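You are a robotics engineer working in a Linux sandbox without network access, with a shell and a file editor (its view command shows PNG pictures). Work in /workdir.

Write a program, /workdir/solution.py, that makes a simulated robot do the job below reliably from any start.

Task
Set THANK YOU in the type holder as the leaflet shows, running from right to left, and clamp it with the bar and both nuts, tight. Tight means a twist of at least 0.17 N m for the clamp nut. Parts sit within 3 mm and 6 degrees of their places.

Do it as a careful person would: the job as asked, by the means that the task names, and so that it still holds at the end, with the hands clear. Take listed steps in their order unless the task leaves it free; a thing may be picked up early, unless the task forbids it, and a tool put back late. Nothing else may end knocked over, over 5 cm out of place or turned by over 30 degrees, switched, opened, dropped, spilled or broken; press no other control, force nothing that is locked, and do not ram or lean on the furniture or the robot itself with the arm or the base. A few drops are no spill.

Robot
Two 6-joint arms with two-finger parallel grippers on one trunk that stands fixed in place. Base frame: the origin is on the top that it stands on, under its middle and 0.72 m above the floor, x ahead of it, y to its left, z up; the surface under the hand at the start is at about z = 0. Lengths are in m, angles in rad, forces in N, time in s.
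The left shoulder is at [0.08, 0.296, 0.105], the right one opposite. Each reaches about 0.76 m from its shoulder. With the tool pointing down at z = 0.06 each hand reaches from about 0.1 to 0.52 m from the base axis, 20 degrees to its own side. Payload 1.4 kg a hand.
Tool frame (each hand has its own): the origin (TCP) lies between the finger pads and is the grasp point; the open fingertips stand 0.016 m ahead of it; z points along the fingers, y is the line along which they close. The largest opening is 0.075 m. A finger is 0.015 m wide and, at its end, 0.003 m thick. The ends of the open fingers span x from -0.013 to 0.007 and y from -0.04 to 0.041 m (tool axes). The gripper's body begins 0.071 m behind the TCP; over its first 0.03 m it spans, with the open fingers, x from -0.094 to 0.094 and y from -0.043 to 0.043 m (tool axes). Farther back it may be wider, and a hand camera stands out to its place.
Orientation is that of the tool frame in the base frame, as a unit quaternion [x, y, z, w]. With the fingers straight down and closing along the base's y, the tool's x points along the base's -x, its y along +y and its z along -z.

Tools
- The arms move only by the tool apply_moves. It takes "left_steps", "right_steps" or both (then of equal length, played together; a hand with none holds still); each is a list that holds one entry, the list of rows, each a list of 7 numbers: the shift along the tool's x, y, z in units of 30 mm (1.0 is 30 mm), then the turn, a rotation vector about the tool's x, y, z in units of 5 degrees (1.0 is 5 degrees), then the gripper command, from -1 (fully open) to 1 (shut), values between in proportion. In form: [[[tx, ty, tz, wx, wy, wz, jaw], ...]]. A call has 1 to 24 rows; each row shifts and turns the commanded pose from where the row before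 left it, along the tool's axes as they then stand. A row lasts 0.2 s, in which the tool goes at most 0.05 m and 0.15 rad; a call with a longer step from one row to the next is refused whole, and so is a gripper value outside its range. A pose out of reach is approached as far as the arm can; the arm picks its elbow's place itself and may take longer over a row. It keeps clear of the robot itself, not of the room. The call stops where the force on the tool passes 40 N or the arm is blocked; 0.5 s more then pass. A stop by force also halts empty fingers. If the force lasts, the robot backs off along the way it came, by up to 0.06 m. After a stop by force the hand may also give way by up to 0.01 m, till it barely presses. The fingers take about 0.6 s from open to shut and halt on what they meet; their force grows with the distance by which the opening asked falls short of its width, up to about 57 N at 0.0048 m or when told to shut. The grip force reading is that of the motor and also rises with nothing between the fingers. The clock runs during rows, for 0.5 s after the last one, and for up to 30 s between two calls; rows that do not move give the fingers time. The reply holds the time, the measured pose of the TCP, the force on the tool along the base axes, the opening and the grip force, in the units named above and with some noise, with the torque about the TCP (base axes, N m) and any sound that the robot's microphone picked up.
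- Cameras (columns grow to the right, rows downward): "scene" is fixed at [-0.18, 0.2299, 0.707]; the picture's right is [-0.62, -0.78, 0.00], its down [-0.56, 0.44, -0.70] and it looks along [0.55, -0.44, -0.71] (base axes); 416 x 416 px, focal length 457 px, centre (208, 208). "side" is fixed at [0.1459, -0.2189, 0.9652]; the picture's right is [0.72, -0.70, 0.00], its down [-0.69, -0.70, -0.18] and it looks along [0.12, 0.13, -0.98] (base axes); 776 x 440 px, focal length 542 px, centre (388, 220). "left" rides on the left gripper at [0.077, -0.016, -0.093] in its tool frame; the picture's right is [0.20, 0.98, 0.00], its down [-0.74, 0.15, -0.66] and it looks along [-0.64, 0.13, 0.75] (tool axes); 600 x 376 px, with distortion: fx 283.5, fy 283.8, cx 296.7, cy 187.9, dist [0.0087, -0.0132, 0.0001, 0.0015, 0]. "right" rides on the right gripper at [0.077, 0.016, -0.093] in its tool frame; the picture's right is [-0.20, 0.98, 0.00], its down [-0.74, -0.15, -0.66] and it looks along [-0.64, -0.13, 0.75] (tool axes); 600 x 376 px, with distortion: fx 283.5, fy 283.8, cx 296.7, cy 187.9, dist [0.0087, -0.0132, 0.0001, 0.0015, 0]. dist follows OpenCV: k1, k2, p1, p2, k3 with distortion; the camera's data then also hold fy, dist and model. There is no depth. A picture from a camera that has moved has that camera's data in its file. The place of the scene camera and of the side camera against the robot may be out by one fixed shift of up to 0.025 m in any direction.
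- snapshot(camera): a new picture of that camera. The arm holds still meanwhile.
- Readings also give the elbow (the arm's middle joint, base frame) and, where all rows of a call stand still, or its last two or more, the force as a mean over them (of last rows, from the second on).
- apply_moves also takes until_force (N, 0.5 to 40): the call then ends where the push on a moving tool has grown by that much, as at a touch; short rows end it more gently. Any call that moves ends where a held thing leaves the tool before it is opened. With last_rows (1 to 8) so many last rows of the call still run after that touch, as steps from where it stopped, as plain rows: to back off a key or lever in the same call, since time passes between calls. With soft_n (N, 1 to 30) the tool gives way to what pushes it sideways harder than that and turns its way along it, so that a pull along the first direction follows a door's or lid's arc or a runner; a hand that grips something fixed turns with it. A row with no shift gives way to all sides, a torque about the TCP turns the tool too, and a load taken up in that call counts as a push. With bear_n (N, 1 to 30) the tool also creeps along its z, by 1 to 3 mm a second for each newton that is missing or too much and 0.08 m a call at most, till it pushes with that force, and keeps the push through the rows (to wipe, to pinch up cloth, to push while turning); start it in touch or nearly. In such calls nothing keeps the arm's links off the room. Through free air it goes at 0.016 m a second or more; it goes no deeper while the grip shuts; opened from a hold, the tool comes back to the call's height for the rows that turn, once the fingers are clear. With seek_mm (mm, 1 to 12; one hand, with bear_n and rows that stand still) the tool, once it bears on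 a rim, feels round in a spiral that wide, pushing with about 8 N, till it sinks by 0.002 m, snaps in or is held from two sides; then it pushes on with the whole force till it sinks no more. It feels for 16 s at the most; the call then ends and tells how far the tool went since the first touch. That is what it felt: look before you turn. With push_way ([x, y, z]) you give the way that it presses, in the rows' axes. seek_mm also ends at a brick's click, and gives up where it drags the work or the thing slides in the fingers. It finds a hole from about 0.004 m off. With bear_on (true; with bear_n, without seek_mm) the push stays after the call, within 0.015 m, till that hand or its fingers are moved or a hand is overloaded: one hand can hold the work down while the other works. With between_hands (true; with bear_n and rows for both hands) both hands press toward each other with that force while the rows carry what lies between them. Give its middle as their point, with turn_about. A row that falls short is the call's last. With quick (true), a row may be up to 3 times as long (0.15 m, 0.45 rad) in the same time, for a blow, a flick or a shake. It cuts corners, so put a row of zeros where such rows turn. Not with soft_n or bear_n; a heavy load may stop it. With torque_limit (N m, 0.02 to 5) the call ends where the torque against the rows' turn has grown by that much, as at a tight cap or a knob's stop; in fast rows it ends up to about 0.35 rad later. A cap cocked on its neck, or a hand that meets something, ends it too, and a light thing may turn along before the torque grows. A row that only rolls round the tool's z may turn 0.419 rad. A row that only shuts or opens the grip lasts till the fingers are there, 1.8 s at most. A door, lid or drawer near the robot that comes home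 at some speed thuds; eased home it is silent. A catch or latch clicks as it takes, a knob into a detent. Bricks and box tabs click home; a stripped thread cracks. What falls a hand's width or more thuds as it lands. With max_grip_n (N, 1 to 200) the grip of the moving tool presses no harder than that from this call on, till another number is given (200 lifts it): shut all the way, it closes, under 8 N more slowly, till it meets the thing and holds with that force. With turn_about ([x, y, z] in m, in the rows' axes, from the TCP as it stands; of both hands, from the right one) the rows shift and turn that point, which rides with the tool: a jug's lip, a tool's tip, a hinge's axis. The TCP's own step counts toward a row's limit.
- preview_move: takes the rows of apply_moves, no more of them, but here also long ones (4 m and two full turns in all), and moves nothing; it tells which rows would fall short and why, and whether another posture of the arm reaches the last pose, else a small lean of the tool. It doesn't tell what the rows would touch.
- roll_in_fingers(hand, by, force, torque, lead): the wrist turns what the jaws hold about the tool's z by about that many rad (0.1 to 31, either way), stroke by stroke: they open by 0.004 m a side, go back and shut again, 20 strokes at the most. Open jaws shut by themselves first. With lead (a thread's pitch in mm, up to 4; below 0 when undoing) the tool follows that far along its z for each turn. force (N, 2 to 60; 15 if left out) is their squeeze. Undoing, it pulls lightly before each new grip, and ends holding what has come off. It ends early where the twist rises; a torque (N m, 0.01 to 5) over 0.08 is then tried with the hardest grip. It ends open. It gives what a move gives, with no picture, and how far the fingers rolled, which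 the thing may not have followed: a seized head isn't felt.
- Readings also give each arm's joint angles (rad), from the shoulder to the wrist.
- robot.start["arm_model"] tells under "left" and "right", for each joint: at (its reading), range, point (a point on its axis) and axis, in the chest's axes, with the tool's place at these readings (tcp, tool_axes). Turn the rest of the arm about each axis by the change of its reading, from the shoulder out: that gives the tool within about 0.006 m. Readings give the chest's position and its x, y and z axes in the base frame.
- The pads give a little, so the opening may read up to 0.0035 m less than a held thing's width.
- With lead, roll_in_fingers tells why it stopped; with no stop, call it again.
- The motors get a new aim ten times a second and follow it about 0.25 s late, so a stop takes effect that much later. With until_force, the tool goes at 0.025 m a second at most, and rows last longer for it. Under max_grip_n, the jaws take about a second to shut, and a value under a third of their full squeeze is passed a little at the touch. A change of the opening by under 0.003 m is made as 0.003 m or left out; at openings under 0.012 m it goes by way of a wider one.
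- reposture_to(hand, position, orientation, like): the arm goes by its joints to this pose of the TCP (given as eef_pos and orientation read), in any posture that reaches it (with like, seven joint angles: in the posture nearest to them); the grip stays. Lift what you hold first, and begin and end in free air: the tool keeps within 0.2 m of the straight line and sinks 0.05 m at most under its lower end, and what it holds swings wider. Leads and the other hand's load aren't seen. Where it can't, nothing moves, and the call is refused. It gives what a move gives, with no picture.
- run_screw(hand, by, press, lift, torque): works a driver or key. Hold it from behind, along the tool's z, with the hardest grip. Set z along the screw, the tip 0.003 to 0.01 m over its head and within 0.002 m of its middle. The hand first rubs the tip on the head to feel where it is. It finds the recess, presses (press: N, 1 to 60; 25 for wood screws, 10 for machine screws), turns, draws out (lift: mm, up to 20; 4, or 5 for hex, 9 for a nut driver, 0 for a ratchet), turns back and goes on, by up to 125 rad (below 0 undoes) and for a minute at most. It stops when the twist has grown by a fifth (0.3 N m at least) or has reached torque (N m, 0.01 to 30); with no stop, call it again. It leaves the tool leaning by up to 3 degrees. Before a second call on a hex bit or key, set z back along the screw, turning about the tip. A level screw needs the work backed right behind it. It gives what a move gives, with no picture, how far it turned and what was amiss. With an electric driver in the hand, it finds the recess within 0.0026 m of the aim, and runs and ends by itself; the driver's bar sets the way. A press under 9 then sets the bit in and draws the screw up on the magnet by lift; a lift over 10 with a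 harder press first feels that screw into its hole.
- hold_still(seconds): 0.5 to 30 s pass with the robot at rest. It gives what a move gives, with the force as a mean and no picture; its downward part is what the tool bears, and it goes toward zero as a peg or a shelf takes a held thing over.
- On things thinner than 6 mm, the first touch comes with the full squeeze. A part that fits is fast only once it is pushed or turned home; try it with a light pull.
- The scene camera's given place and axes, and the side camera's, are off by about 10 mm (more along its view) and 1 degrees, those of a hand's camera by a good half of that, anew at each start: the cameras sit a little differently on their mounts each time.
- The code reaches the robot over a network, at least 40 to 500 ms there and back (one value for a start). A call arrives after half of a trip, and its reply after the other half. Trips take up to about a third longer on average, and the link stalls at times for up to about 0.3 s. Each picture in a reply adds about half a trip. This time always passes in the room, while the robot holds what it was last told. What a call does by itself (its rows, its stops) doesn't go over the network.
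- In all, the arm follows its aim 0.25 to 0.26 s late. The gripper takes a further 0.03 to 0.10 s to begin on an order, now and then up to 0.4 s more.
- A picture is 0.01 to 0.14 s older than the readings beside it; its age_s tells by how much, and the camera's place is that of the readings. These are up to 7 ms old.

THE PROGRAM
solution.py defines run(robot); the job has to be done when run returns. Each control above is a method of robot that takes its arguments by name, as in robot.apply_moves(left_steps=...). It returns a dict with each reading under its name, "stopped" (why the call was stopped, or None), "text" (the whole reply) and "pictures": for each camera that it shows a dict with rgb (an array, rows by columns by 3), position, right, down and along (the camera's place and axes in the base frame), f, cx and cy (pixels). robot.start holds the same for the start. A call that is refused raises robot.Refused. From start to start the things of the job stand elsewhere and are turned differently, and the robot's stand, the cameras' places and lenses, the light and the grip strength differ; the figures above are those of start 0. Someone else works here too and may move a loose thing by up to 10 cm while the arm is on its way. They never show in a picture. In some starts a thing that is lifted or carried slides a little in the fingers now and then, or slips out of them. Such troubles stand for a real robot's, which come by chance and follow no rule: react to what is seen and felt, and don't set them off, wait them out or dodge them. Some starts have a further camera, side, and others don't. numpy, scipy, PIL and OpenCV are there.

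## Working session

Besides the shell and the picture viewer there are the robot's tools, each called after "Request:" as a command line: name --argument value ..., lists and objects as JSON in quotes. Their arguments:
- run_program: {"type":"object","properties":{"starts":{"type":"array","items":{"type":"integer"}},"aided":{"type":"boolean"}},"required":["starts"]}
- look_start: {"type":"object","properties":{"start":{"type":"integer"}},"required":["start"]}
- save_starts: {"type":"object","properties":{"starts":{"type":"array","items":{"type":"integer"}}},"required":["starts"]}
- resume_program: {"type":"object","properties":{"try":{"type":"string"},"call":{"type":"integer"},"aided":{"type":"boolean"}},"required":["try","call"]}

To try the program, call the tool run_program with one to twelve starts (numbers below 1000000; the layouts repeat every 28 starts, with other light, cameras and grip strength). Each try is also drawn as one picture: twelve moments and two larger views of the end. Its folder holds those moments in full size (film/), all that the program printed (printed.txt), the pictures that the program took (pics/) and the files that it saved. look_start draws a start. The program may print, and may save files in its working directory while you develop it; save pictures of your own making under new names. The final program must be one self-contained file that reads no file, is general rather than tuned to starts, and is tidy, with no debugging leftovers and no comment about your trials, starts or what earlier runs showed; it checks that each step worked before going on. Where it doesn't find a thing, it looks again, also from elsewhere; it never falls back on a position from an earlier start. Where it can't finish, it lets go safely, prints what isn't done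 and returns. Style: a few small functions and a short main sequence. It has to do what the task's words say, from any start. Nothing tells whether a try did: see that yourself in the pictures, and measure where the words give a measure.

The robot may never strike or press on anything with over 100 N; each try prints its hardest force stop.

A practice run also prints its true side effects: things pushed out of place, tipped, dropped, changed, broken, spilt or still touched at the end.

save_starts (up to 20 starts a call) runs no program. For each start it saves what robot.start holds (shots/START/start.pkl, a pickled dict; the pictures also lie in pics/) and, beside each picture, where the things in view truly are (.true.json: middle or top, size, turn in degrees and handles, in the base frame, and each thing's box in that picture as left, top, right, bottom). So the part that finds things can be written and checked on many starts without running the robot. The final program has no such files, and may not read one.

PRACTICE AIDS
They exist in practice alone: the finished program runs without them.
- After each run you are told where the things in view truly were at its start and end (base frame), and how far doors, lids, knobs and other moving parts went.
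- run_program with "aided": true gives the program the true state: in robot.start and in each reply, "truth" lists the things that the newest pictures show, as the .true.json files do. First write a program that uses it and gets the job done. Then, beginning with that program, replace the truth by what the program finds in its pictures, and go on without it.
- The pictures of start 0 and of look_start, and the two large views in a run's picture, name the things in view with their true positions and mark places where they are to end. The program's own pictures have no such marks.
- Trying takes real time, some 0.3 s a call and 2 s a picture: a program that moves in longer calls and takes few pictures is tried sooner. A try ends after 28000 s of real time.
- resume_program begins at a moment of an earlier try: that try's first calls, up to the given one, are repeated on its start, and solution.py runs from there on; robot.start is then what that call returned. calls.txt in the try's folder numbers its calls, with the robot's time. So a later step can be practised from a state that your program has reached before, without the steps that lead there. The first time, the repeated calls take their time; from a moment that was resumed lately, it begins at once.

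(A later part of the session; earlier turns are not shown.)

```bash
cd /workdir; wc -l src/*; cat dev/k10.py; diff -r tmp/src_bak9 src | head -400
```

```text
   175 src/a_geometry.py
   224 src/b_view.py
   291 src/c_arm.py
   163 src/d_motion.py
   360 src/e_parts.py
   150 src/f_grips.py
   189 src/g_bench.py
   207 src/h_hands.py
   218 src/i_job.py
  1977 total
from again import *
from main import *
np.set_printoptions(suppress=True,linewidth=200,precision=2)
goals=frame(np.outer([0, np.pi], EZ), [0, STUD_Y, HOLDER_Z])[:, None]
for run in ('042_start184','042_start181'):
 for P in (pickle.load(open('../tmp/bar184.pkl','rb')),frame(np.pi*EX,[0,.12,.022])):
  b=bench_of(run,11);arm=b.arm;part=b.candidates(BAR)[0];part.pose=P
  for k in range(3):
    p=Plan(b,part,goals);A,O,G,W=p.first_grips(True);print('   width',W[0])
    b.grip=G[0];arm.reply=dict(arm.reply,right_gripper_width=W[0]-.001)
    if np.isfinite(p.finishing(G[:1],W[:1],0)).any():break
    rel,rest=p.next_stops();print('   release bar z',rel[0][:3,2],'tool z',(rel[0]@G[0])[:3,2],'rest',rest[0][:3,2]);part.pose=rest[0]
diff -r tmp/src_bak9/a_geometry.py src/a_geometry.py
11a12
> from collections import Counter
133a135,143
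> 
> 
> def skin(solid, step):
>     """Points on a solid's corners and on the lines between them."""
>     return np.vstack([solid.corners, along(list(itertools.combinations(solid.corners, 2)), step)[:, 0]])
> 
> 
> def thinned(points, step):
>     return points[np.unique((points / step).round(), axis=0, return_index=True)[1]]
diff -r tmp/src_bak9/e_parts.py src/e_parts.py
24a25
>         self.skin = thinned(np.vstack([skin(solid, .005) for solid in solids]), .005)
80a82,85
> def likeliest(parts):
>     return max(parts, key=lambda part: part.score, default=Part(SPACER, np.eye(4), -np.inf))
> 
> 
124c129
<     """The ways a shape can stand or lie about a place, or lean there on the mat's edge. A nut may lie on the bar or a stud."""
---
>     """The ways a shape can stand or lie about a place, or lean there on the edge of the mat or the holder."""
128,129c133
<     perches = [HOLDER_Z + .004, HOLDER_Z + .012] if shape is NUT and ground(place) > MAT_Z else []
<     options = [(turns, level) for level in {*ground(place + .014 * around), *perches}]
---
>     options = [(turns, level) for level in set(ground(place + .014 * around))]
136a141,150
> def tumbled_poses(shape, place):
>     """Poses about a place in which a shape is turned every way."""
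>     if shape is NUT:
>         tilts = np.outer(range(10, 91, 10), EX) * DEG
>     else:
>         tilts = heading(2.4 * np.arange(100)) * np.arccos(np.linspace(.98, -.98, 100))[:, None]
>     turns = frame(np.outer(range(0, 360, 15), EZ) * DEG) @ np.concatenate([shape.rests, frame(tilts)])[:, None]
>     return grounded(shape, turns.reshape(-1, 4, 4), place)
> 
> 
153c167
<     values = view.sample(view.field('rough'), pixels.astype(np.float32)[:, None] + moves[:, None])
---
>     values = view.sample(view.field('rough'), pixels.astype(np.float32)[:, None] + moves[..., None, :])
155c169
<     return (values.reshape(len(poses), len(shifts), -1) @ wanted)[..., 0] - .15 * weights.sum(1, keepdims=True)
---
>     return (values.reshape(*values.shape[:2], -1) @ wanted)[..., 0] - .15 * weights.sum(1, keepdims=True)
158,163c172,180
< def search(shape, poses, shifts, views, count):
<     """The poses, each at its best shift, that agree best with the views."""
<     scores = np.vstack([sum(agreement(shape, batch, shifts, view) for view in views)
<                         for batch in np.array_split(poses, len(poses) * len(shifts) // 4400 + 1)])
<     best = distinct(poses, -scores.max(1), count)
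<     return shifted(poses[best], shifts[scores[best].argmax(1)])
---
> def search(shape, poses, shifts, views, count, relief=None):
>     """The poses, each at its best shift, that agree best with the views. Given a relief, they are lowered onto it."""
>     found, scores = [], []
>     for batch in np.array_split(poses, len(poses) * len(shifts) // 4400 + 1):
>         moves = shifts - relief.falls(shape, batch, shifts) * EZ if relief else shifts
>         agreements = sum(agreement(shape, batch, moves, view) for view in views)
>         found += list(shifted(batch, np.broadcast_to(moves, (*agreements.shape, 3))[range(len(batch)), agreements.argmax(1)]))
>         scores += list(agreements.max(1))
>     return np.array(found)[distinct(poses, -np.array(scores), count)]
210c227,228
<     sunk, afloat = (ground(core) - core[:, 2]).max(), (corners[:, 2] - ground(corners)).min()
---
>     sunk = (ground(core) - core[:, 2]).max()
>     afloat = min(*(corners[:, 2] - ground(corners)), *[solid.distance(carry(part.pose, shape.skin)).min() for solid in solids])
222,223c240,246
< def recognise(place, shifts, views, solids):
<     """The small part that best explains the views at some shifts from a place."""
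---
> def kind(shape):
>     """The shape that stands for a part before it is read."""
>     return shape if shape in (NUT, SPACER, BAR) else UNREAD[0]
> 
> 
> def recognise(guesses, views, solids):
>     """The small part that best explains the views, from guesses of the poses of some kinds."""
225,226c248
<     for shape in (NUT, SPACER, UNREAD[0]):
<         poses = search(shape, resting_poses(shape, place), shifts, views[:3], 4 if shape is NUT else 12)
---
>     for shape, poses in guesses:
232,233c254
<     parts = [bedded(part, views, solids) for part in sorted(parts, key=lambda part: -part.score)[:6]]
<     return max(parts, key=lambda part: part.score, default=Part(SPACER, frame(place=place)))
---
>     return likeliest(bedded(part, views, solids) for part in sorted(parts, key=lambda part: -part.score)[:6])
317c338
<         bar = max(bars, key=lambda bar: bar.score)
---
>         bar = likeliest(bars)
diff -r tmp/src_bak9/f_grips.py src/f_grips.py
9,19d8
< 
< 
< def skin(solid, step):
<     """Points on a solid's corners and on the lines between them."""
<     return np.vstack([solid.corners, along(list(itertools.combinations(solid.corners, 2)), step)[:, 0]])
< 
< 
< def thinned(points, step):
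<     return points[np.unique((points / step).round(), axis=0, return_index=True)[1]]
< 
< 
58a48,52
>     def falls(self, shape, poses, shifts):
>         """For each pose and shift, how far a shape would fall; it is slimmed so as to pass what it only grazes."""
>         points, middles = carry(poses, shape.skin), carry(poses, shape.middle[None])
>         return self.headroom((middles + (points - middles) * [.8, .8, 1])[:, None] + shifts[:, None])[..., :1]
> 
60c54
< def pinches(shape, seats, width, pitches, offsets, heights):
---
> def pinches(shape, seats, width, pitches, offsets, heights, cost=0):
79c73
<     return tools[good], np.full(good.sum(), width), (3 * (1 - cover) ** 2 + 1.5 * snag)[good]
---
>     return tools[good], np.full(good.sum(), width), (cost + 3 * (1 - cover) ** 2 + 1.5 * snag)[good]
93c87,88
<         kinds = [(seats((0, 180), (0, 0, 9.6)), .006, pitches, offsets, (0, 1.4))]
---
>         kinds = [(seats((0, 180), (0, 0, 9.6)), .006, pitches, offsets, (0, 1.4)),
>                  (seats((0, 180), (0, 0, 3), 180), .024, pitches, offsets, (0,))]
102a98
>                  (seats((0, 180), (0, 0, 4.6)), .023, around, (-2, 0, 2), (0,), 1.5),
diff -r tmp/src_bak9/g_bench.py src/g_bench.py
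10c10,11
< ON_HOLDER = grid(np.linspace(-.105, .105, 7), [-.018, .018], [HOLDER_Z + .008])
---
> ON_HOLDER = grid(np.linspace(-.114, .114, 13), np.linspace(-.0285, .0285, 4), [HOLDER_Z + .008])
> NEARBY = grid(*[np.linspace(-9, 9, 11) * MM] * 2, [0])
21a23,31
> def convincing(part):
>     return part.score > (15 if ground(part.middle) == SLOT_Z else 22) and part.support > .51
> 
> 
> def missing(parts):
>     """The kinds of small parts of which the kit has more than these."""
>     return [shape for shape in Counter(map(kind, KIT)) - Counter(kind(part.shape) for part in parts) if shape is not BAR]
> 
> 
56c66,69
<         """Recognise anew the small parts that lie about a place. Missing ones are sought on the holder too."""
---
>         """Recognise anew the small parts that lie about a place. Missing ones are sought on and against other things too."""
>         def unclaimed(place):
>             return all(apart(place, part.middle) > .016 for part in self.loose)
> 
59d71
<         lost = len(tried) < len(known)
63c75
<                 if all(apart(place, other) > .008 for other in tried) and all(apart(place, part.middle) > .016 for part in self.loose):
---
>                 if unclaimed(place) and all(apart(place, other) > .008 for other in tried):
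66,68c78,80
<         if lost or radius == np.inf and self.surveys > 1:
<             for place in ON_HOLDER[apart(ON_HOLDER, middle) < radius]:
<                 self.examine(place, views)
---
>         tried += [part.middle for part in known] + list(ON_HOLDER[apart(ON_HOLDER, middle) < .6 * radius])
>         for shape in missing(self.placed + self.loose):
>             self.note(likeliest(part for place in filter(unclaimed, tried) for part in self.tumbled(shape, place, views)))
71c83
<         """Note the part that the views show at a place, if any, instead of a former one."""
---
>         """Note the part that the views show resting at a place, if any, instead of a former one."""
76,79d87
<         span = 18 if ground(place) > MAT_Z else 9
<         shifts = grid(*[np.arange(-span, span + 1, 1.8) * MM] * 2, [0])
<         shifts = shifts[vacant(place + shifts, solids) | ~shifts.round(4).any(1)]
<         part = recognise(place, shifts, views, solids + [MAT])
81,85c89,96
<         found = part.score > (15 if ground(part.middle) == SLOT_Z else 22) and part.support > .51 and vacant(part.middle, solids)
<         if found or former: print('examine', found, former and former.shape.name, part.shape.name, part.middle * 1000, round(np.arccos(min(1, part.pose[2, 2])) / DEG), round(part.score), round(part.support, 2), len(views))  #DEV
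<         if found:
<             self.loose.append(part)
<         elif former:
---
>         shifts = NEARBY[vacant(place + NEARBY, solids) | ~NEARBY.round(4).any(1)]
>         guesses = [(shape, search(shape, resting_poses(shape, place), shifts, views[:3], 12)) for shape in missing(self.placed)]
>         part = recognise(guesses + ([(kind(former.shape), former.pose[None])] if former else []), views, solids + [MAT])
>         if convincing(part) and part.score < 45:
>             part = likeliest([part, *self.tumbled(kind(part.shape), part.middle, views)])
>         found = self.note(part)
>         if former and not found:
>             print('gone', former.shape.name, former.middle * 1000)  #DEV
88a100,116
>     def tumbled(self, shape, place, views):
>         """A good fit, if there is one, of a shape that lies anyhow on or against the things at a place."""
>         solids = self.solids()
>         views = nearest_views(views, place, solids)
>         if len(views) < 2 or min(solid.distance(place) for solid in solids) > .025:
>             return []
>         poses = search(shape, tumbled_poses(shape, place), NEARBY, views[:3], 12, self.relief())
>         part = recognise([(shape, poses)], views, solids + [MAT])
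>         return [part] if part.support > .55 else []
> 
>     def note(self, part):
>         """Count a fit among the loose parts if it deserves it."""
>         found = bool(convincing(part) and vacant(part.middle, self.solids()))
>         if part.score > 14: print('examine', found, part.shape.name, part.middle * 1000, round(np.arccos(min(1, part.pose[2, 2])) / DEG), round(part.score), round(part.support, 2))  #DEV
>         self.loose += [part] * found
>         return found
> 
124c152
<                     if apart(found.middle, part.middle) < .06:
---
>                     if apart(found.middle, part.middle) < .02:
143c171
<         """Places on the mat with room around them, the best first; for the bar, its rests."""
---
>         """Places on the mat with room around them, the best first; for the bar, its rests, or the lane before them if it is upside down."""
145c173
<             return [np.array([0, .12, .018])]
---
>             return np.array([[0, .12, .018] if part.pose[2, 2] > -.9 else [0, .07, MAT_Z]])
diff -r tmp/src_bak9/h_hands.py src/h_hands.py
24c24
<     moved = max(across, fit([0], range(-4, 9, 2), range(-18, 19, 9), SLID), key=lambda part: part.score)
---
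>     moved = likeliest([across, fit([0], range(-4, 9, 2), range(-18, 19, 9), SLID)])
97c97
<         rests = shape.rests[:1 if upward > .7 or shape is BAR else 4 if upward > -.3 else 6]
---
>         rests = shape.rests[:1 if upward > .7 or place[2] > MAT_Z else 4 if upward > -.3 else 6]
diff -r tmp/src_bak9/i_job.py src/i_job.py
189a190
>             bench.placed[-1].pose = frame(place=[x, STUD_Y, SEATED_Z])
```

```bash
cd /workdir; cat src/f_grips.py src/g_bench.py
```

```text
# ---------------------------------------------------------------- grips and their planning

PINCH = .012 * EZ
PAD = MM * grid([-3.5, -.5, 2.5, 5.5], [0], [9, 12, 15])
SLACK = 5 * MM
HOVER = .028
FINGER_SKIN = np.vstack([thinned(skin(Solid(part), step), step) for part, step in zip(FINGER, (.004, .011, .016))])
BODY_SKIN = np.vstack([thinned(skin(solid, .016), .016 + .02 * i) for i, solid in enumerate([PALM, *WRIST])])
HAND_SKIN = np.vstack([*both_fingers(FINGER_SKIN, 0), BODY_SKIN])
HAND_DOUBT = .025 * np.linalg.norm(HAND_SKIN - PINCH, axis=1, keepdims=True) * EZ
HAND_SIDE = np.repeat([.5, -.5, 0], [len(FINGER_SKIN), len(FINGER_SKIN), len(BODY_SKIN)])[:, None] * EY


def hand_points(tools, widths):
    return carry(tools, HAND_SKIN + HAND_SIDE * np.reshape(widths, (-1, 1, 1)))


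def clear_of(solids, tools, width):
    points = carry(tools, np.vstack(both_fingers(FINGER_SKIN[FINGER_SKIN[:, 2] > -.02], width)))
    return np.min([solid.distance(points).min(1) for solid in solids], 0)


class Relief:
    """The heights of solids on a millimetre grid, widened by several margins."""

    SIZE, MARGINS = 1200, (1, 2, 4, 7)

    def __init__(self, solids):
        heights = np.zeros((self.SIZE, self.SIZE), np.float32)
        for solid in solids:
            i, j = np.mgrid[tuple(map(slice, self.cells(solid.corners.min(0)), np.add(self.cells(solid.corners.max(0)), 1)))]
            points = np.dstack([i - self.SIZE / 2, j - self.SIZE / 2, 0 * i]) * MM
            roof = solid.normals[:, 2] > 1e-3
            points[..., 2] = ((points @ solid.normals[roof].T + solid.offsets[roof]) / -solid.normals[roof, 2]).min(-1)
            heights[i, j] = np.maximum(heights[i, j], points[..., 2] * (solid.distance(points) < .3 * MM))
        self.layers = np.dstack([cv2.dilate(heights, cv2.getStructuringElement(cv2.MORPH_ELLIPSE, (2 * m + 1, 2 * m + 1)))
                                 for m in self.MARGINS])

    def cells(self, points):
        return tuple(np.clip(np.round(points[..., k] / MM).astype(int) + self.SIZE // 2, 0, self.SIZE - 1) for k in (0, 1))

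    def headroom(self, points):
        """For each margin, how far a set of points stays above the solids."""
        return (points[..., 2:] - self.layers[self.cells(points)]).min(-2)

    def falls(self, shape, poses, shifts):
        """For each pose and shift, how far a shape would fall; it is slimmed so as to pass what it only grazes."""
        points, middles = carry(poses, shape.skin), carry(poses, shape.middle[None])
        return self.headroom((middles + (points - middles) * [.8, .8, 1])[:, None] + shifts[:, None])[..., :1]


def pinches(shape, seats, width, pitches, offsets, heights, cost=0):
    """Grips in a shape's frame: tool poses, widths and the cost of a poor hold.

    The fingers close along the y axis of a seat, at offsets along its x axis. They go as far down
    its z axis as the shape allows, and stay some heights above that.
    """
    local = frame(place=np.outer(offsets, EX) * MM)[:, None] @ down(0., np.array(pitches) * DEG) @ frame(place=-PINCH)
    tools = (seats[:, None] @ local.reshape(-1, 4, 4)).reshape(-1, 4, 4)
    ups = np.repeat(seats[:, :3, 2], len(tools) // len(seats), 0) * MM

    def free(tools):
        return np.minimum(*[clear_of(shape.solids, tools, width + 2 * slack) for slack in (1.2 * MM, SLACK)]) > 1.1 * MM

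    for _ in range(8):
        tools = shifted(tools, .5 * ups * ~free(tools)[:, None])
    tools = np.concatenate([shifted(tools, height * ups) for height in heights])
    cover = np.any([solid.distance(carry(tools, PAD)) < .3 * MM for solid in shape.solids], 0).mean(1)
    good = (cover > .3) & free(tools)
    snag = (shape is not BAR) & (clear_of(shape.solids, tools, width + SLACK) < 2.2 * MM)
    return tools[good], np.full(good.sum(), width), (cost + 3 * (1 - cover) ** 2 + 1.5 * snag)[good]


def seats(yaws, place, roll=0):
    """Seats for grips at a place in millimetres, rolled about the shape's x axis."""
    return frame(roll * DEG * EX, np.array(place) * MM) @ frame(np.outer(yaws, EZ) * DEG)


@functools.cache
def grips_of(shape):
    if shape is NUT:
        kinds = [(seats(range(0, 360, 15), (0, 0, 6)), 2 * NUT_RADIUS, range(-70, 71, 10), (-2, 0, 2), (0, 1, 2, 3))]
    elif shape is BAR:
        pitches, offsets = range(-40, 41, 10), (0, -20, 20, -40, 40)
        kinds = [(seats((0, 180), (0, 0, 9.6)), .006, pitches, offsets, (0, 1.4)),
                 (seats((0, 180), (0, 0, 3), 180), .024, pitches, offsets, (0,))]
        kinds += [(seats((0, 180), (0, -9 * side, 2), 90 * side), .004, pitches, offsets, (0, 1.4)) for side in (1, -1)]
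        for roll in (22, 30, 38, 46):
            width = .015 * np.cos(roll * DEG) + .012 * np.sin(roll * DEG)
            kinds += [(seats((0, 180), (0, -4.5 * side, 6), roll * side), width, pitches, offsets, (-1, 0, 1)) for side in (1, -1)]
    else:
        around, top = range(0, 360, 8), 20 if shape is SPACER else 23
        kinds = [(seats((0, 180), (0, 2.5, 14.8)), .018, range(0, 360, 6), np.linspace(-4.4, 4.4, 9), (0, 1.7)),
                 (seats((90, 270), (0, 2.5, 6.5)), shape.width, around, (-2.5, 0, 2.5), (0, 5, 9.5)),
                 (seats((90, 270), (0, -4.5, 6.5)), shape.width, around, (-2, 2), (0, 3, 8)),
                 (seats((0, 180), (0, 0, 4.6)), .023, around, (-2, 0, 2), (0,), 1.5),
                 (seats((0, 180), (0, 2.5, top / 2), 90), top * MM, around, (-3.5, -2, 0, 2, 3.5), (0,))]
    return [np.concatenate(column) for column in zip(*[pinches(shape, *kind) for kind in kinds])]


def fit_for_work(shape, tools, margin, beside):
    """Which grips let a part be put into its final place, perhaps beside another type."""
    square = np.abs(tools[:, 1, 1]) > .98
    if shape is NUT:
        return (tools[:, 2, 2] < -.99) & (np.linalg.norm(tools[:, :2, 3], axis=1) < .004 - margin) & (tools[:, 2, 3] < .0215 - margin)
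    if shape is BAR:
        return square & (tools[:, 2, 2] < -.85) & (np.abs(tools[:, 0, 3] + PINCH[2] * tools[:, 0, 2]) < .03)
    neighbour, rim = box((shape.width / 2, .03), (-.0095, .0145), (0, .023)), box((-.2, .2), (-.1, .1), (0, .0102))
    return square & (tools[:, 2, 2] < -.8) & (clear_of([rim, neighbour][:1 + beside], tools, .018) > margin)


def effort(arm, tools, widths, relief):
    """How awkward it is to bring the open hand to poses; infinite where it can't be done."""
    cost = np.full(len(tools), np.inf)
    able = np.flatnonzero(tools[:, 2, 2] < -.5)
    headroom = relief.headroom(hand_points(tools[able], widths[able] + 2 * SLACK) - HAND_DOUBT)
    able, headroom = able[headroom[:, 0] > 0], headroom[headroom[:, 0] > 0]
    if len(able):
        room = arm.solve(np.stack([tools[able], lifted(tools[able], HOVER)]))[1].min(0)
        tight = np.clip(1 - headroom / .003, 0, 1) @ [1, 1.5, .8, .7] + 3 * np.maximum(0, 1 - room / .2)
        lean = np.linalg.norm(tools[able, :2, 2], axis=1)
        cost[able] = np.where(room > .04, tight + 1.5 * lean + 5 * lean ** 3, np.inf)
    return cost


class Stop:
    """A way to set a part down in between: the pose it comes to rest in and those it may be released in."""

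    def __init__(self, shape, rest, yaw, place):
        size = np.ptp(carry(rest, shape.corners), axis=0)
        safe = np.minimum(np.arctan(size[[1, 0, 1, 0], None] / size[2]) / DEG - 15, 33)
        count, angles = {NUT: (6, (20, 40)), BAR: (2, (15, 30, 42, 54))}.get(shape, (4, [safe]))
        leans = np.vstack([0 * EX, *[angle * DEG * heading(np.arange(count) * 2 * np.pi / count) for angle in angles]])
        self.releases = grounded(shape, frame(yaw * EZ) @ frame(leans) @ rest, place)
        self.pose, self.penalties, self.rest = self.releases[0], 2.3 * np.linalg.norm(leans, axis=1) ** .5, np.inf

    def efforts(self, arm, tools, widths, relief):
        return np.array([effort(arm, pose @ tools, widths, relief) for pose in self.releases]) + self.penalties[:, None]


def weigh_stops(stops, efforts, holds, final):
    """The cost of getting a part to its place from each grip, by way of as many stops as it takes."""
    onward = final
    for _ in range(3):
        for stop, costs in zip(stops, efforts):
            stop.rest = 4 + (costs[0] + holds + onward).min()
        onward = np.min([final] + [costs.min(0) + stop.rest for stop, costs in zip(stops, efforts)], 0)
    return onward


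# ---------------------------------------------------------------- what lies on the table

ROW = [SPACER, *map(LETTERS.get, 'THANK'), SPACER, *map(LETTERS.get, 'YOU'), SPACER]  # from the right, as the leaflet shows
KIT = [*ROW, BAR, NUT, NUT]
FIXED = [HOLDER, *RESTS, *STUDS]
SLOTTED = [box(SLOT_X, SLOT_Y, (0, SLOT_Z)), *[box(HOLDER_X, y, (0, HOLDER_Z)) for y in zip(HOLDER_Y, SLOT_Y)],
           *[box(x, HOLDER_Y, (0, HOLDER_Z)) for x in zip(HOLDER_X, SLOT_X)]]
ON_HOLDER = grid(np.linspace(-.114, .114, 13), np.linspace(-.0285, .0285, 4), [HOLDER_Z + .008])
NEARBY = grid(*[np.linspace(-9, 9, 11) * MM] * 2, [0])
TABLE = grid(np.arange(-.32, .33, .03), np.arange(-.23, .22, .03), [.015])


def apart(a, b):
    return np.linalg.norm((np.asarray(a) - b)[..., :2], axis=-1)


def vacant(points, solids):
    return np.all([solid.distance(points) > 2.5 * MM for solid in solids if solid is not HOLDER], 0)


def convincing(part):
    return part.score > (15 if ground(part.middle) == SLOT_Z else 22) and part.support > .51


def missing(parts):
    """The kinds of small parts of which the kit has more than these."""
    return [shape for shape in Counter(map(kind, KIT)) - Counter(kind(part.shape) for part in parts) if shape is not BAR]


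class Bench:
    """The arm and what it knows of the parts: those still loose, those in place and the one in the hand."""

    def __init__(self, arm):
        self.arm, self.loose, self.placed, self.surveys = arm, [], [], 0
        self.held = self.grip = self.goals = None
        self.doubtful = []  # places that may not be free
        self.spoilt = []  # tool poses at which a grasp failed

    @property
    def carried(self):
        """The pose of the held part."""
        return self.arm.tool @ inv(self.grip)

    def solids(self, but=None):
        return FIXED + [solid for part in self.loose + self.placed if part is not but for solid in part.solids]

    def relief(self, but=None):
        return Relief([MAT, *SLOTTED, *self.solids(but)[1:], *self.arm.walls])

    def survey(self, views=()):
        """Look over the whole table, each time from other places and a little farther out."""
        arm, scale = self.arm, [1 + .09 * (self.surveys % 3)] * 2 + [1]
        targets = grid(np.linspace(-.27, .27, 7), np.linspace(-.17, .17, 5), [.015]) * scale
        views = [*views, *take_views(arm, choose_views(arm, targets, TABLE * scale, .21, 22 - len(views), views))]
        self.surveys += 1
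        arm.walls[0] = find_leaflet(views)
        if all(part.shape is not BAR for part in self.placed):
            bar = find_bar(views, FIXED, arm.walls, self.candidates(BAR))
            self.loose = [part for part in self.loose if part.shape is not BAR] + [bar]
        self.scan(views, np.zeros(3), np.inf)
        self.loose.sort(key=lambda part: -part.score)

    def scan(self, views, middle, radius):
        """Recognise anew the small parts that lie about a place. Missing ones are sought on and against other things too."""
        def unclaimed(place):
            return all(apart(place, part.middle) > .016 for part in self.loose)

        known = [part for part in self.loose if part.shape is not BAR and apart(part.middle, middle) < radius]
        tried = [part.middle for part in known if self.examine(part.middle, views, part)]
        for _ in range(2):
            places = suspects(views, self.solids(), self.arm.walls)
            for place in places[apart(places, middle) < radius][:25]:
                if unclaimed(place) and all(apart(place, other) > .008 for other in tried):
                    tried.append(place)
                    self.examine(place, views)
        tried += [part.middle for part in known] + list(ON_HOLDER[apart(ON_HOLDER, middle) < .6 * radius])
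        for shape in missing(self.placed + self.loose):
            self.note(likeliest(part for place in filter(unclaimed, tried) for part in self.tumbled(shape, place, views)))

    def examine(self, place, views, former=None):
        """Note the part that the views show resting at a place, if any, instead of a former one."""
        solids = self.solids(former)
        views = nearest_views(views, place, solids)
        if len(views) < 2:
            return False
        self.loose = [other for other in self.loose if other is not former]
        shifts = NEARBY[vacant(place + NEARBY, solids) | ~NEARBY.round(4).any(1)]
        guesses = [(shape, search(shape, resting_poses(shape, place), shifts, views[:3], 12)) for shape in missing(self.placed)]
        part = recognise(guesses + ([(kind(former.shape), former.pose[None])] if former else []), views, solids + [MAT])
        if convincing(part) and part.score < 45:
            part = likeliest([part, *self.tumbled(kind(part.shape), part.middle, views)])
        found = self.note(part)
        if former and not found:
            print('gone', former.shape.name, former.middle * 1000)  #DEV
            self.doubtful.append(place)
        return found

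    def tumbled(self, shape, place, views):
        """A good fit, if there is one, of a shape that lies anyhow on or against the things at a place."""
        solids = self.solids()
        views = nearest_views(views, place, solids)
        if len(views) < 2 or min(solid.distance(place) for solid in solids) > .025:
            return []
        poses = search(shape, tumbled_poses(shape, place), NEARBY, views[:3], 12, self.relief())
        part = recognise([(shape, poses)], views, solids + [MAT])
        return [part] if part.support > .55 else []

    def note(self, part):
        """Count a fit among the loose parts if it deserves it."""
        found = bool(convincing(part) and vacant(part.middle, self.solids()))
        if part.score > 14: print('examine', found, part.shape.name, part.middle * 1000, round(np.arccos(min(1, part.pose[2, 2])) / DEG), round(part.score), round(part.support, 2))  #DEV
        self.loose += [part] * found
        return found

    def close_views(self, part):
        """Views of a part's place from several sides."""
        long = part.shape is BAR
        targets = carry(part.pose, part.shape.middle + np.outer([-.09, 0, .09] if long else [0], EX))
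        cells = (targets[:, None] + grid([-.02, 0, .02], [-.02, 0, .02], [0])).reshape(-1, 3)
        return take_views(self.arm, choose_views(self.arm, targets, cells, .17, 3 + long))

    def inspect(self, part):
        """Look at a loose part's place and note what is there now."""
        views = self.close_views(part)
        if part.shape is not BAR:
            self.scan(views, part.middle, .06)
        else:
            self.loose.remove(part)
            bar = fit_bar(part.pose @ frame(place=BAR.middle), views, self.solids())
            print('inspect bar', gap(bar.pose, part.pose) * np.repeat([1000, 57.3], 3), round(bar.score), round(bar.support, 2))  #DEV
            self.loose += [bar] * bool(bar.support > .45)

    def candidates(self, shape):
        kinds = [shape] + sorted(UNREAD * (shape.name in LETTERS), key=lambda kind: abs(kind.width - shape.width))
        return sorted((part for kind in kinds for part in self.loose if part.shape is kind), key=lambda part: ground(part.middle) <= MAT_Z)

    def oddities(self):
        """The loose parts that are most likely mistaken: those of which there are too many, and those that fit worst."""
        shapes = [part.shape for part in self.loose + self.placed]
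        return sorted(self.loose, key=lambda part: (shapes.count(part.shape) <= KIT.count(part.shape), part.support))

    def find(self, shape):
        """A loose part of a shape, or else a type that can't be read as it lies, just seen from close by."""
        for tries in range(6):
            count = len(self.loose)
            for part in self.candidates(shape)[:1] or self.oddities()[:tries]:
                with contextlib.suppress(Trouble):
                    self.inspect(part)
                for found in self.candidates(shape):
                    if apart(found.middle, part.middle) < .02:
                        return found
            if len(self.loose) < count or not self.candidates(shape):
                self.survey()
        raise Failure(f'the {shape.name} is not found')

    def sight(self, part, views):
        """Whether close views show a part about where it should be; if so, its pose is corrected."""
        turns = nudge(np.tile(part.pose, (7, 1, 1)), np.outer(np.arange(-3, 4) * 6 * DEG * (part.shape is not NUT), np.eye(6)[5]))
        poses = search(part.shape, turns, grid(*[np.arange(-8, 9) * MM] * 2, [0]), views, 2)
        solids, spread = self.solids(part), LEVEL if views[0].support > LOCATED else LOOSE
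        fits = refine(part.shape, np.vstack([poses, part.pose[None]]), views, solids, spread)
        found = max(fits, key=lambda fit: (vacant(fit.middle, solids), fit.score))
        print('sight', part.shape.name, gap(found.pose, part.pose) * np.repeat([1000, 57.3], 3), round(found.score), round(found.support, 2), round(views[0].support, 2))  #DEV
        if found.support > .45:
            part.pose = found.pose
        return found.support > .45

    def free_places(self, part):
        """Places on the mat with room around them, the best first; for the bar, its rests, or the lane before them if it is upside down."""
        if part.shape is BAR:
            return np.array([[0, .12, .018] if part.pose[2, 2] > -.9 else [0, .07, MAT_Z]])
        places = grid(np.arange(-.24, .241, .01), np.arange(-.06, .15, .01), [MAT_Z])
        room = np.min([solid.distance(places + .006 * EZ) for solid in self.solids(part)] +
                      [np.maximum(apart(places, place) - .015, .02) for place in self.doubtful], 0)
        costs = .05 * apart(places, [0, 0, 0]) - np.minimum(room, .045)
        return places[distinct(frame(place=places / 15), costs, 3)]

    def release(self, pose):
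        """Note that the held part has left the hand, about at a pose."""
        part, self.held = self.held, None
        part.pose = pose
        self.loose.insert(0, part)
        return part

    def accept(self, part):
        self.loose.remove(part)
        self.placed.append(part)
```

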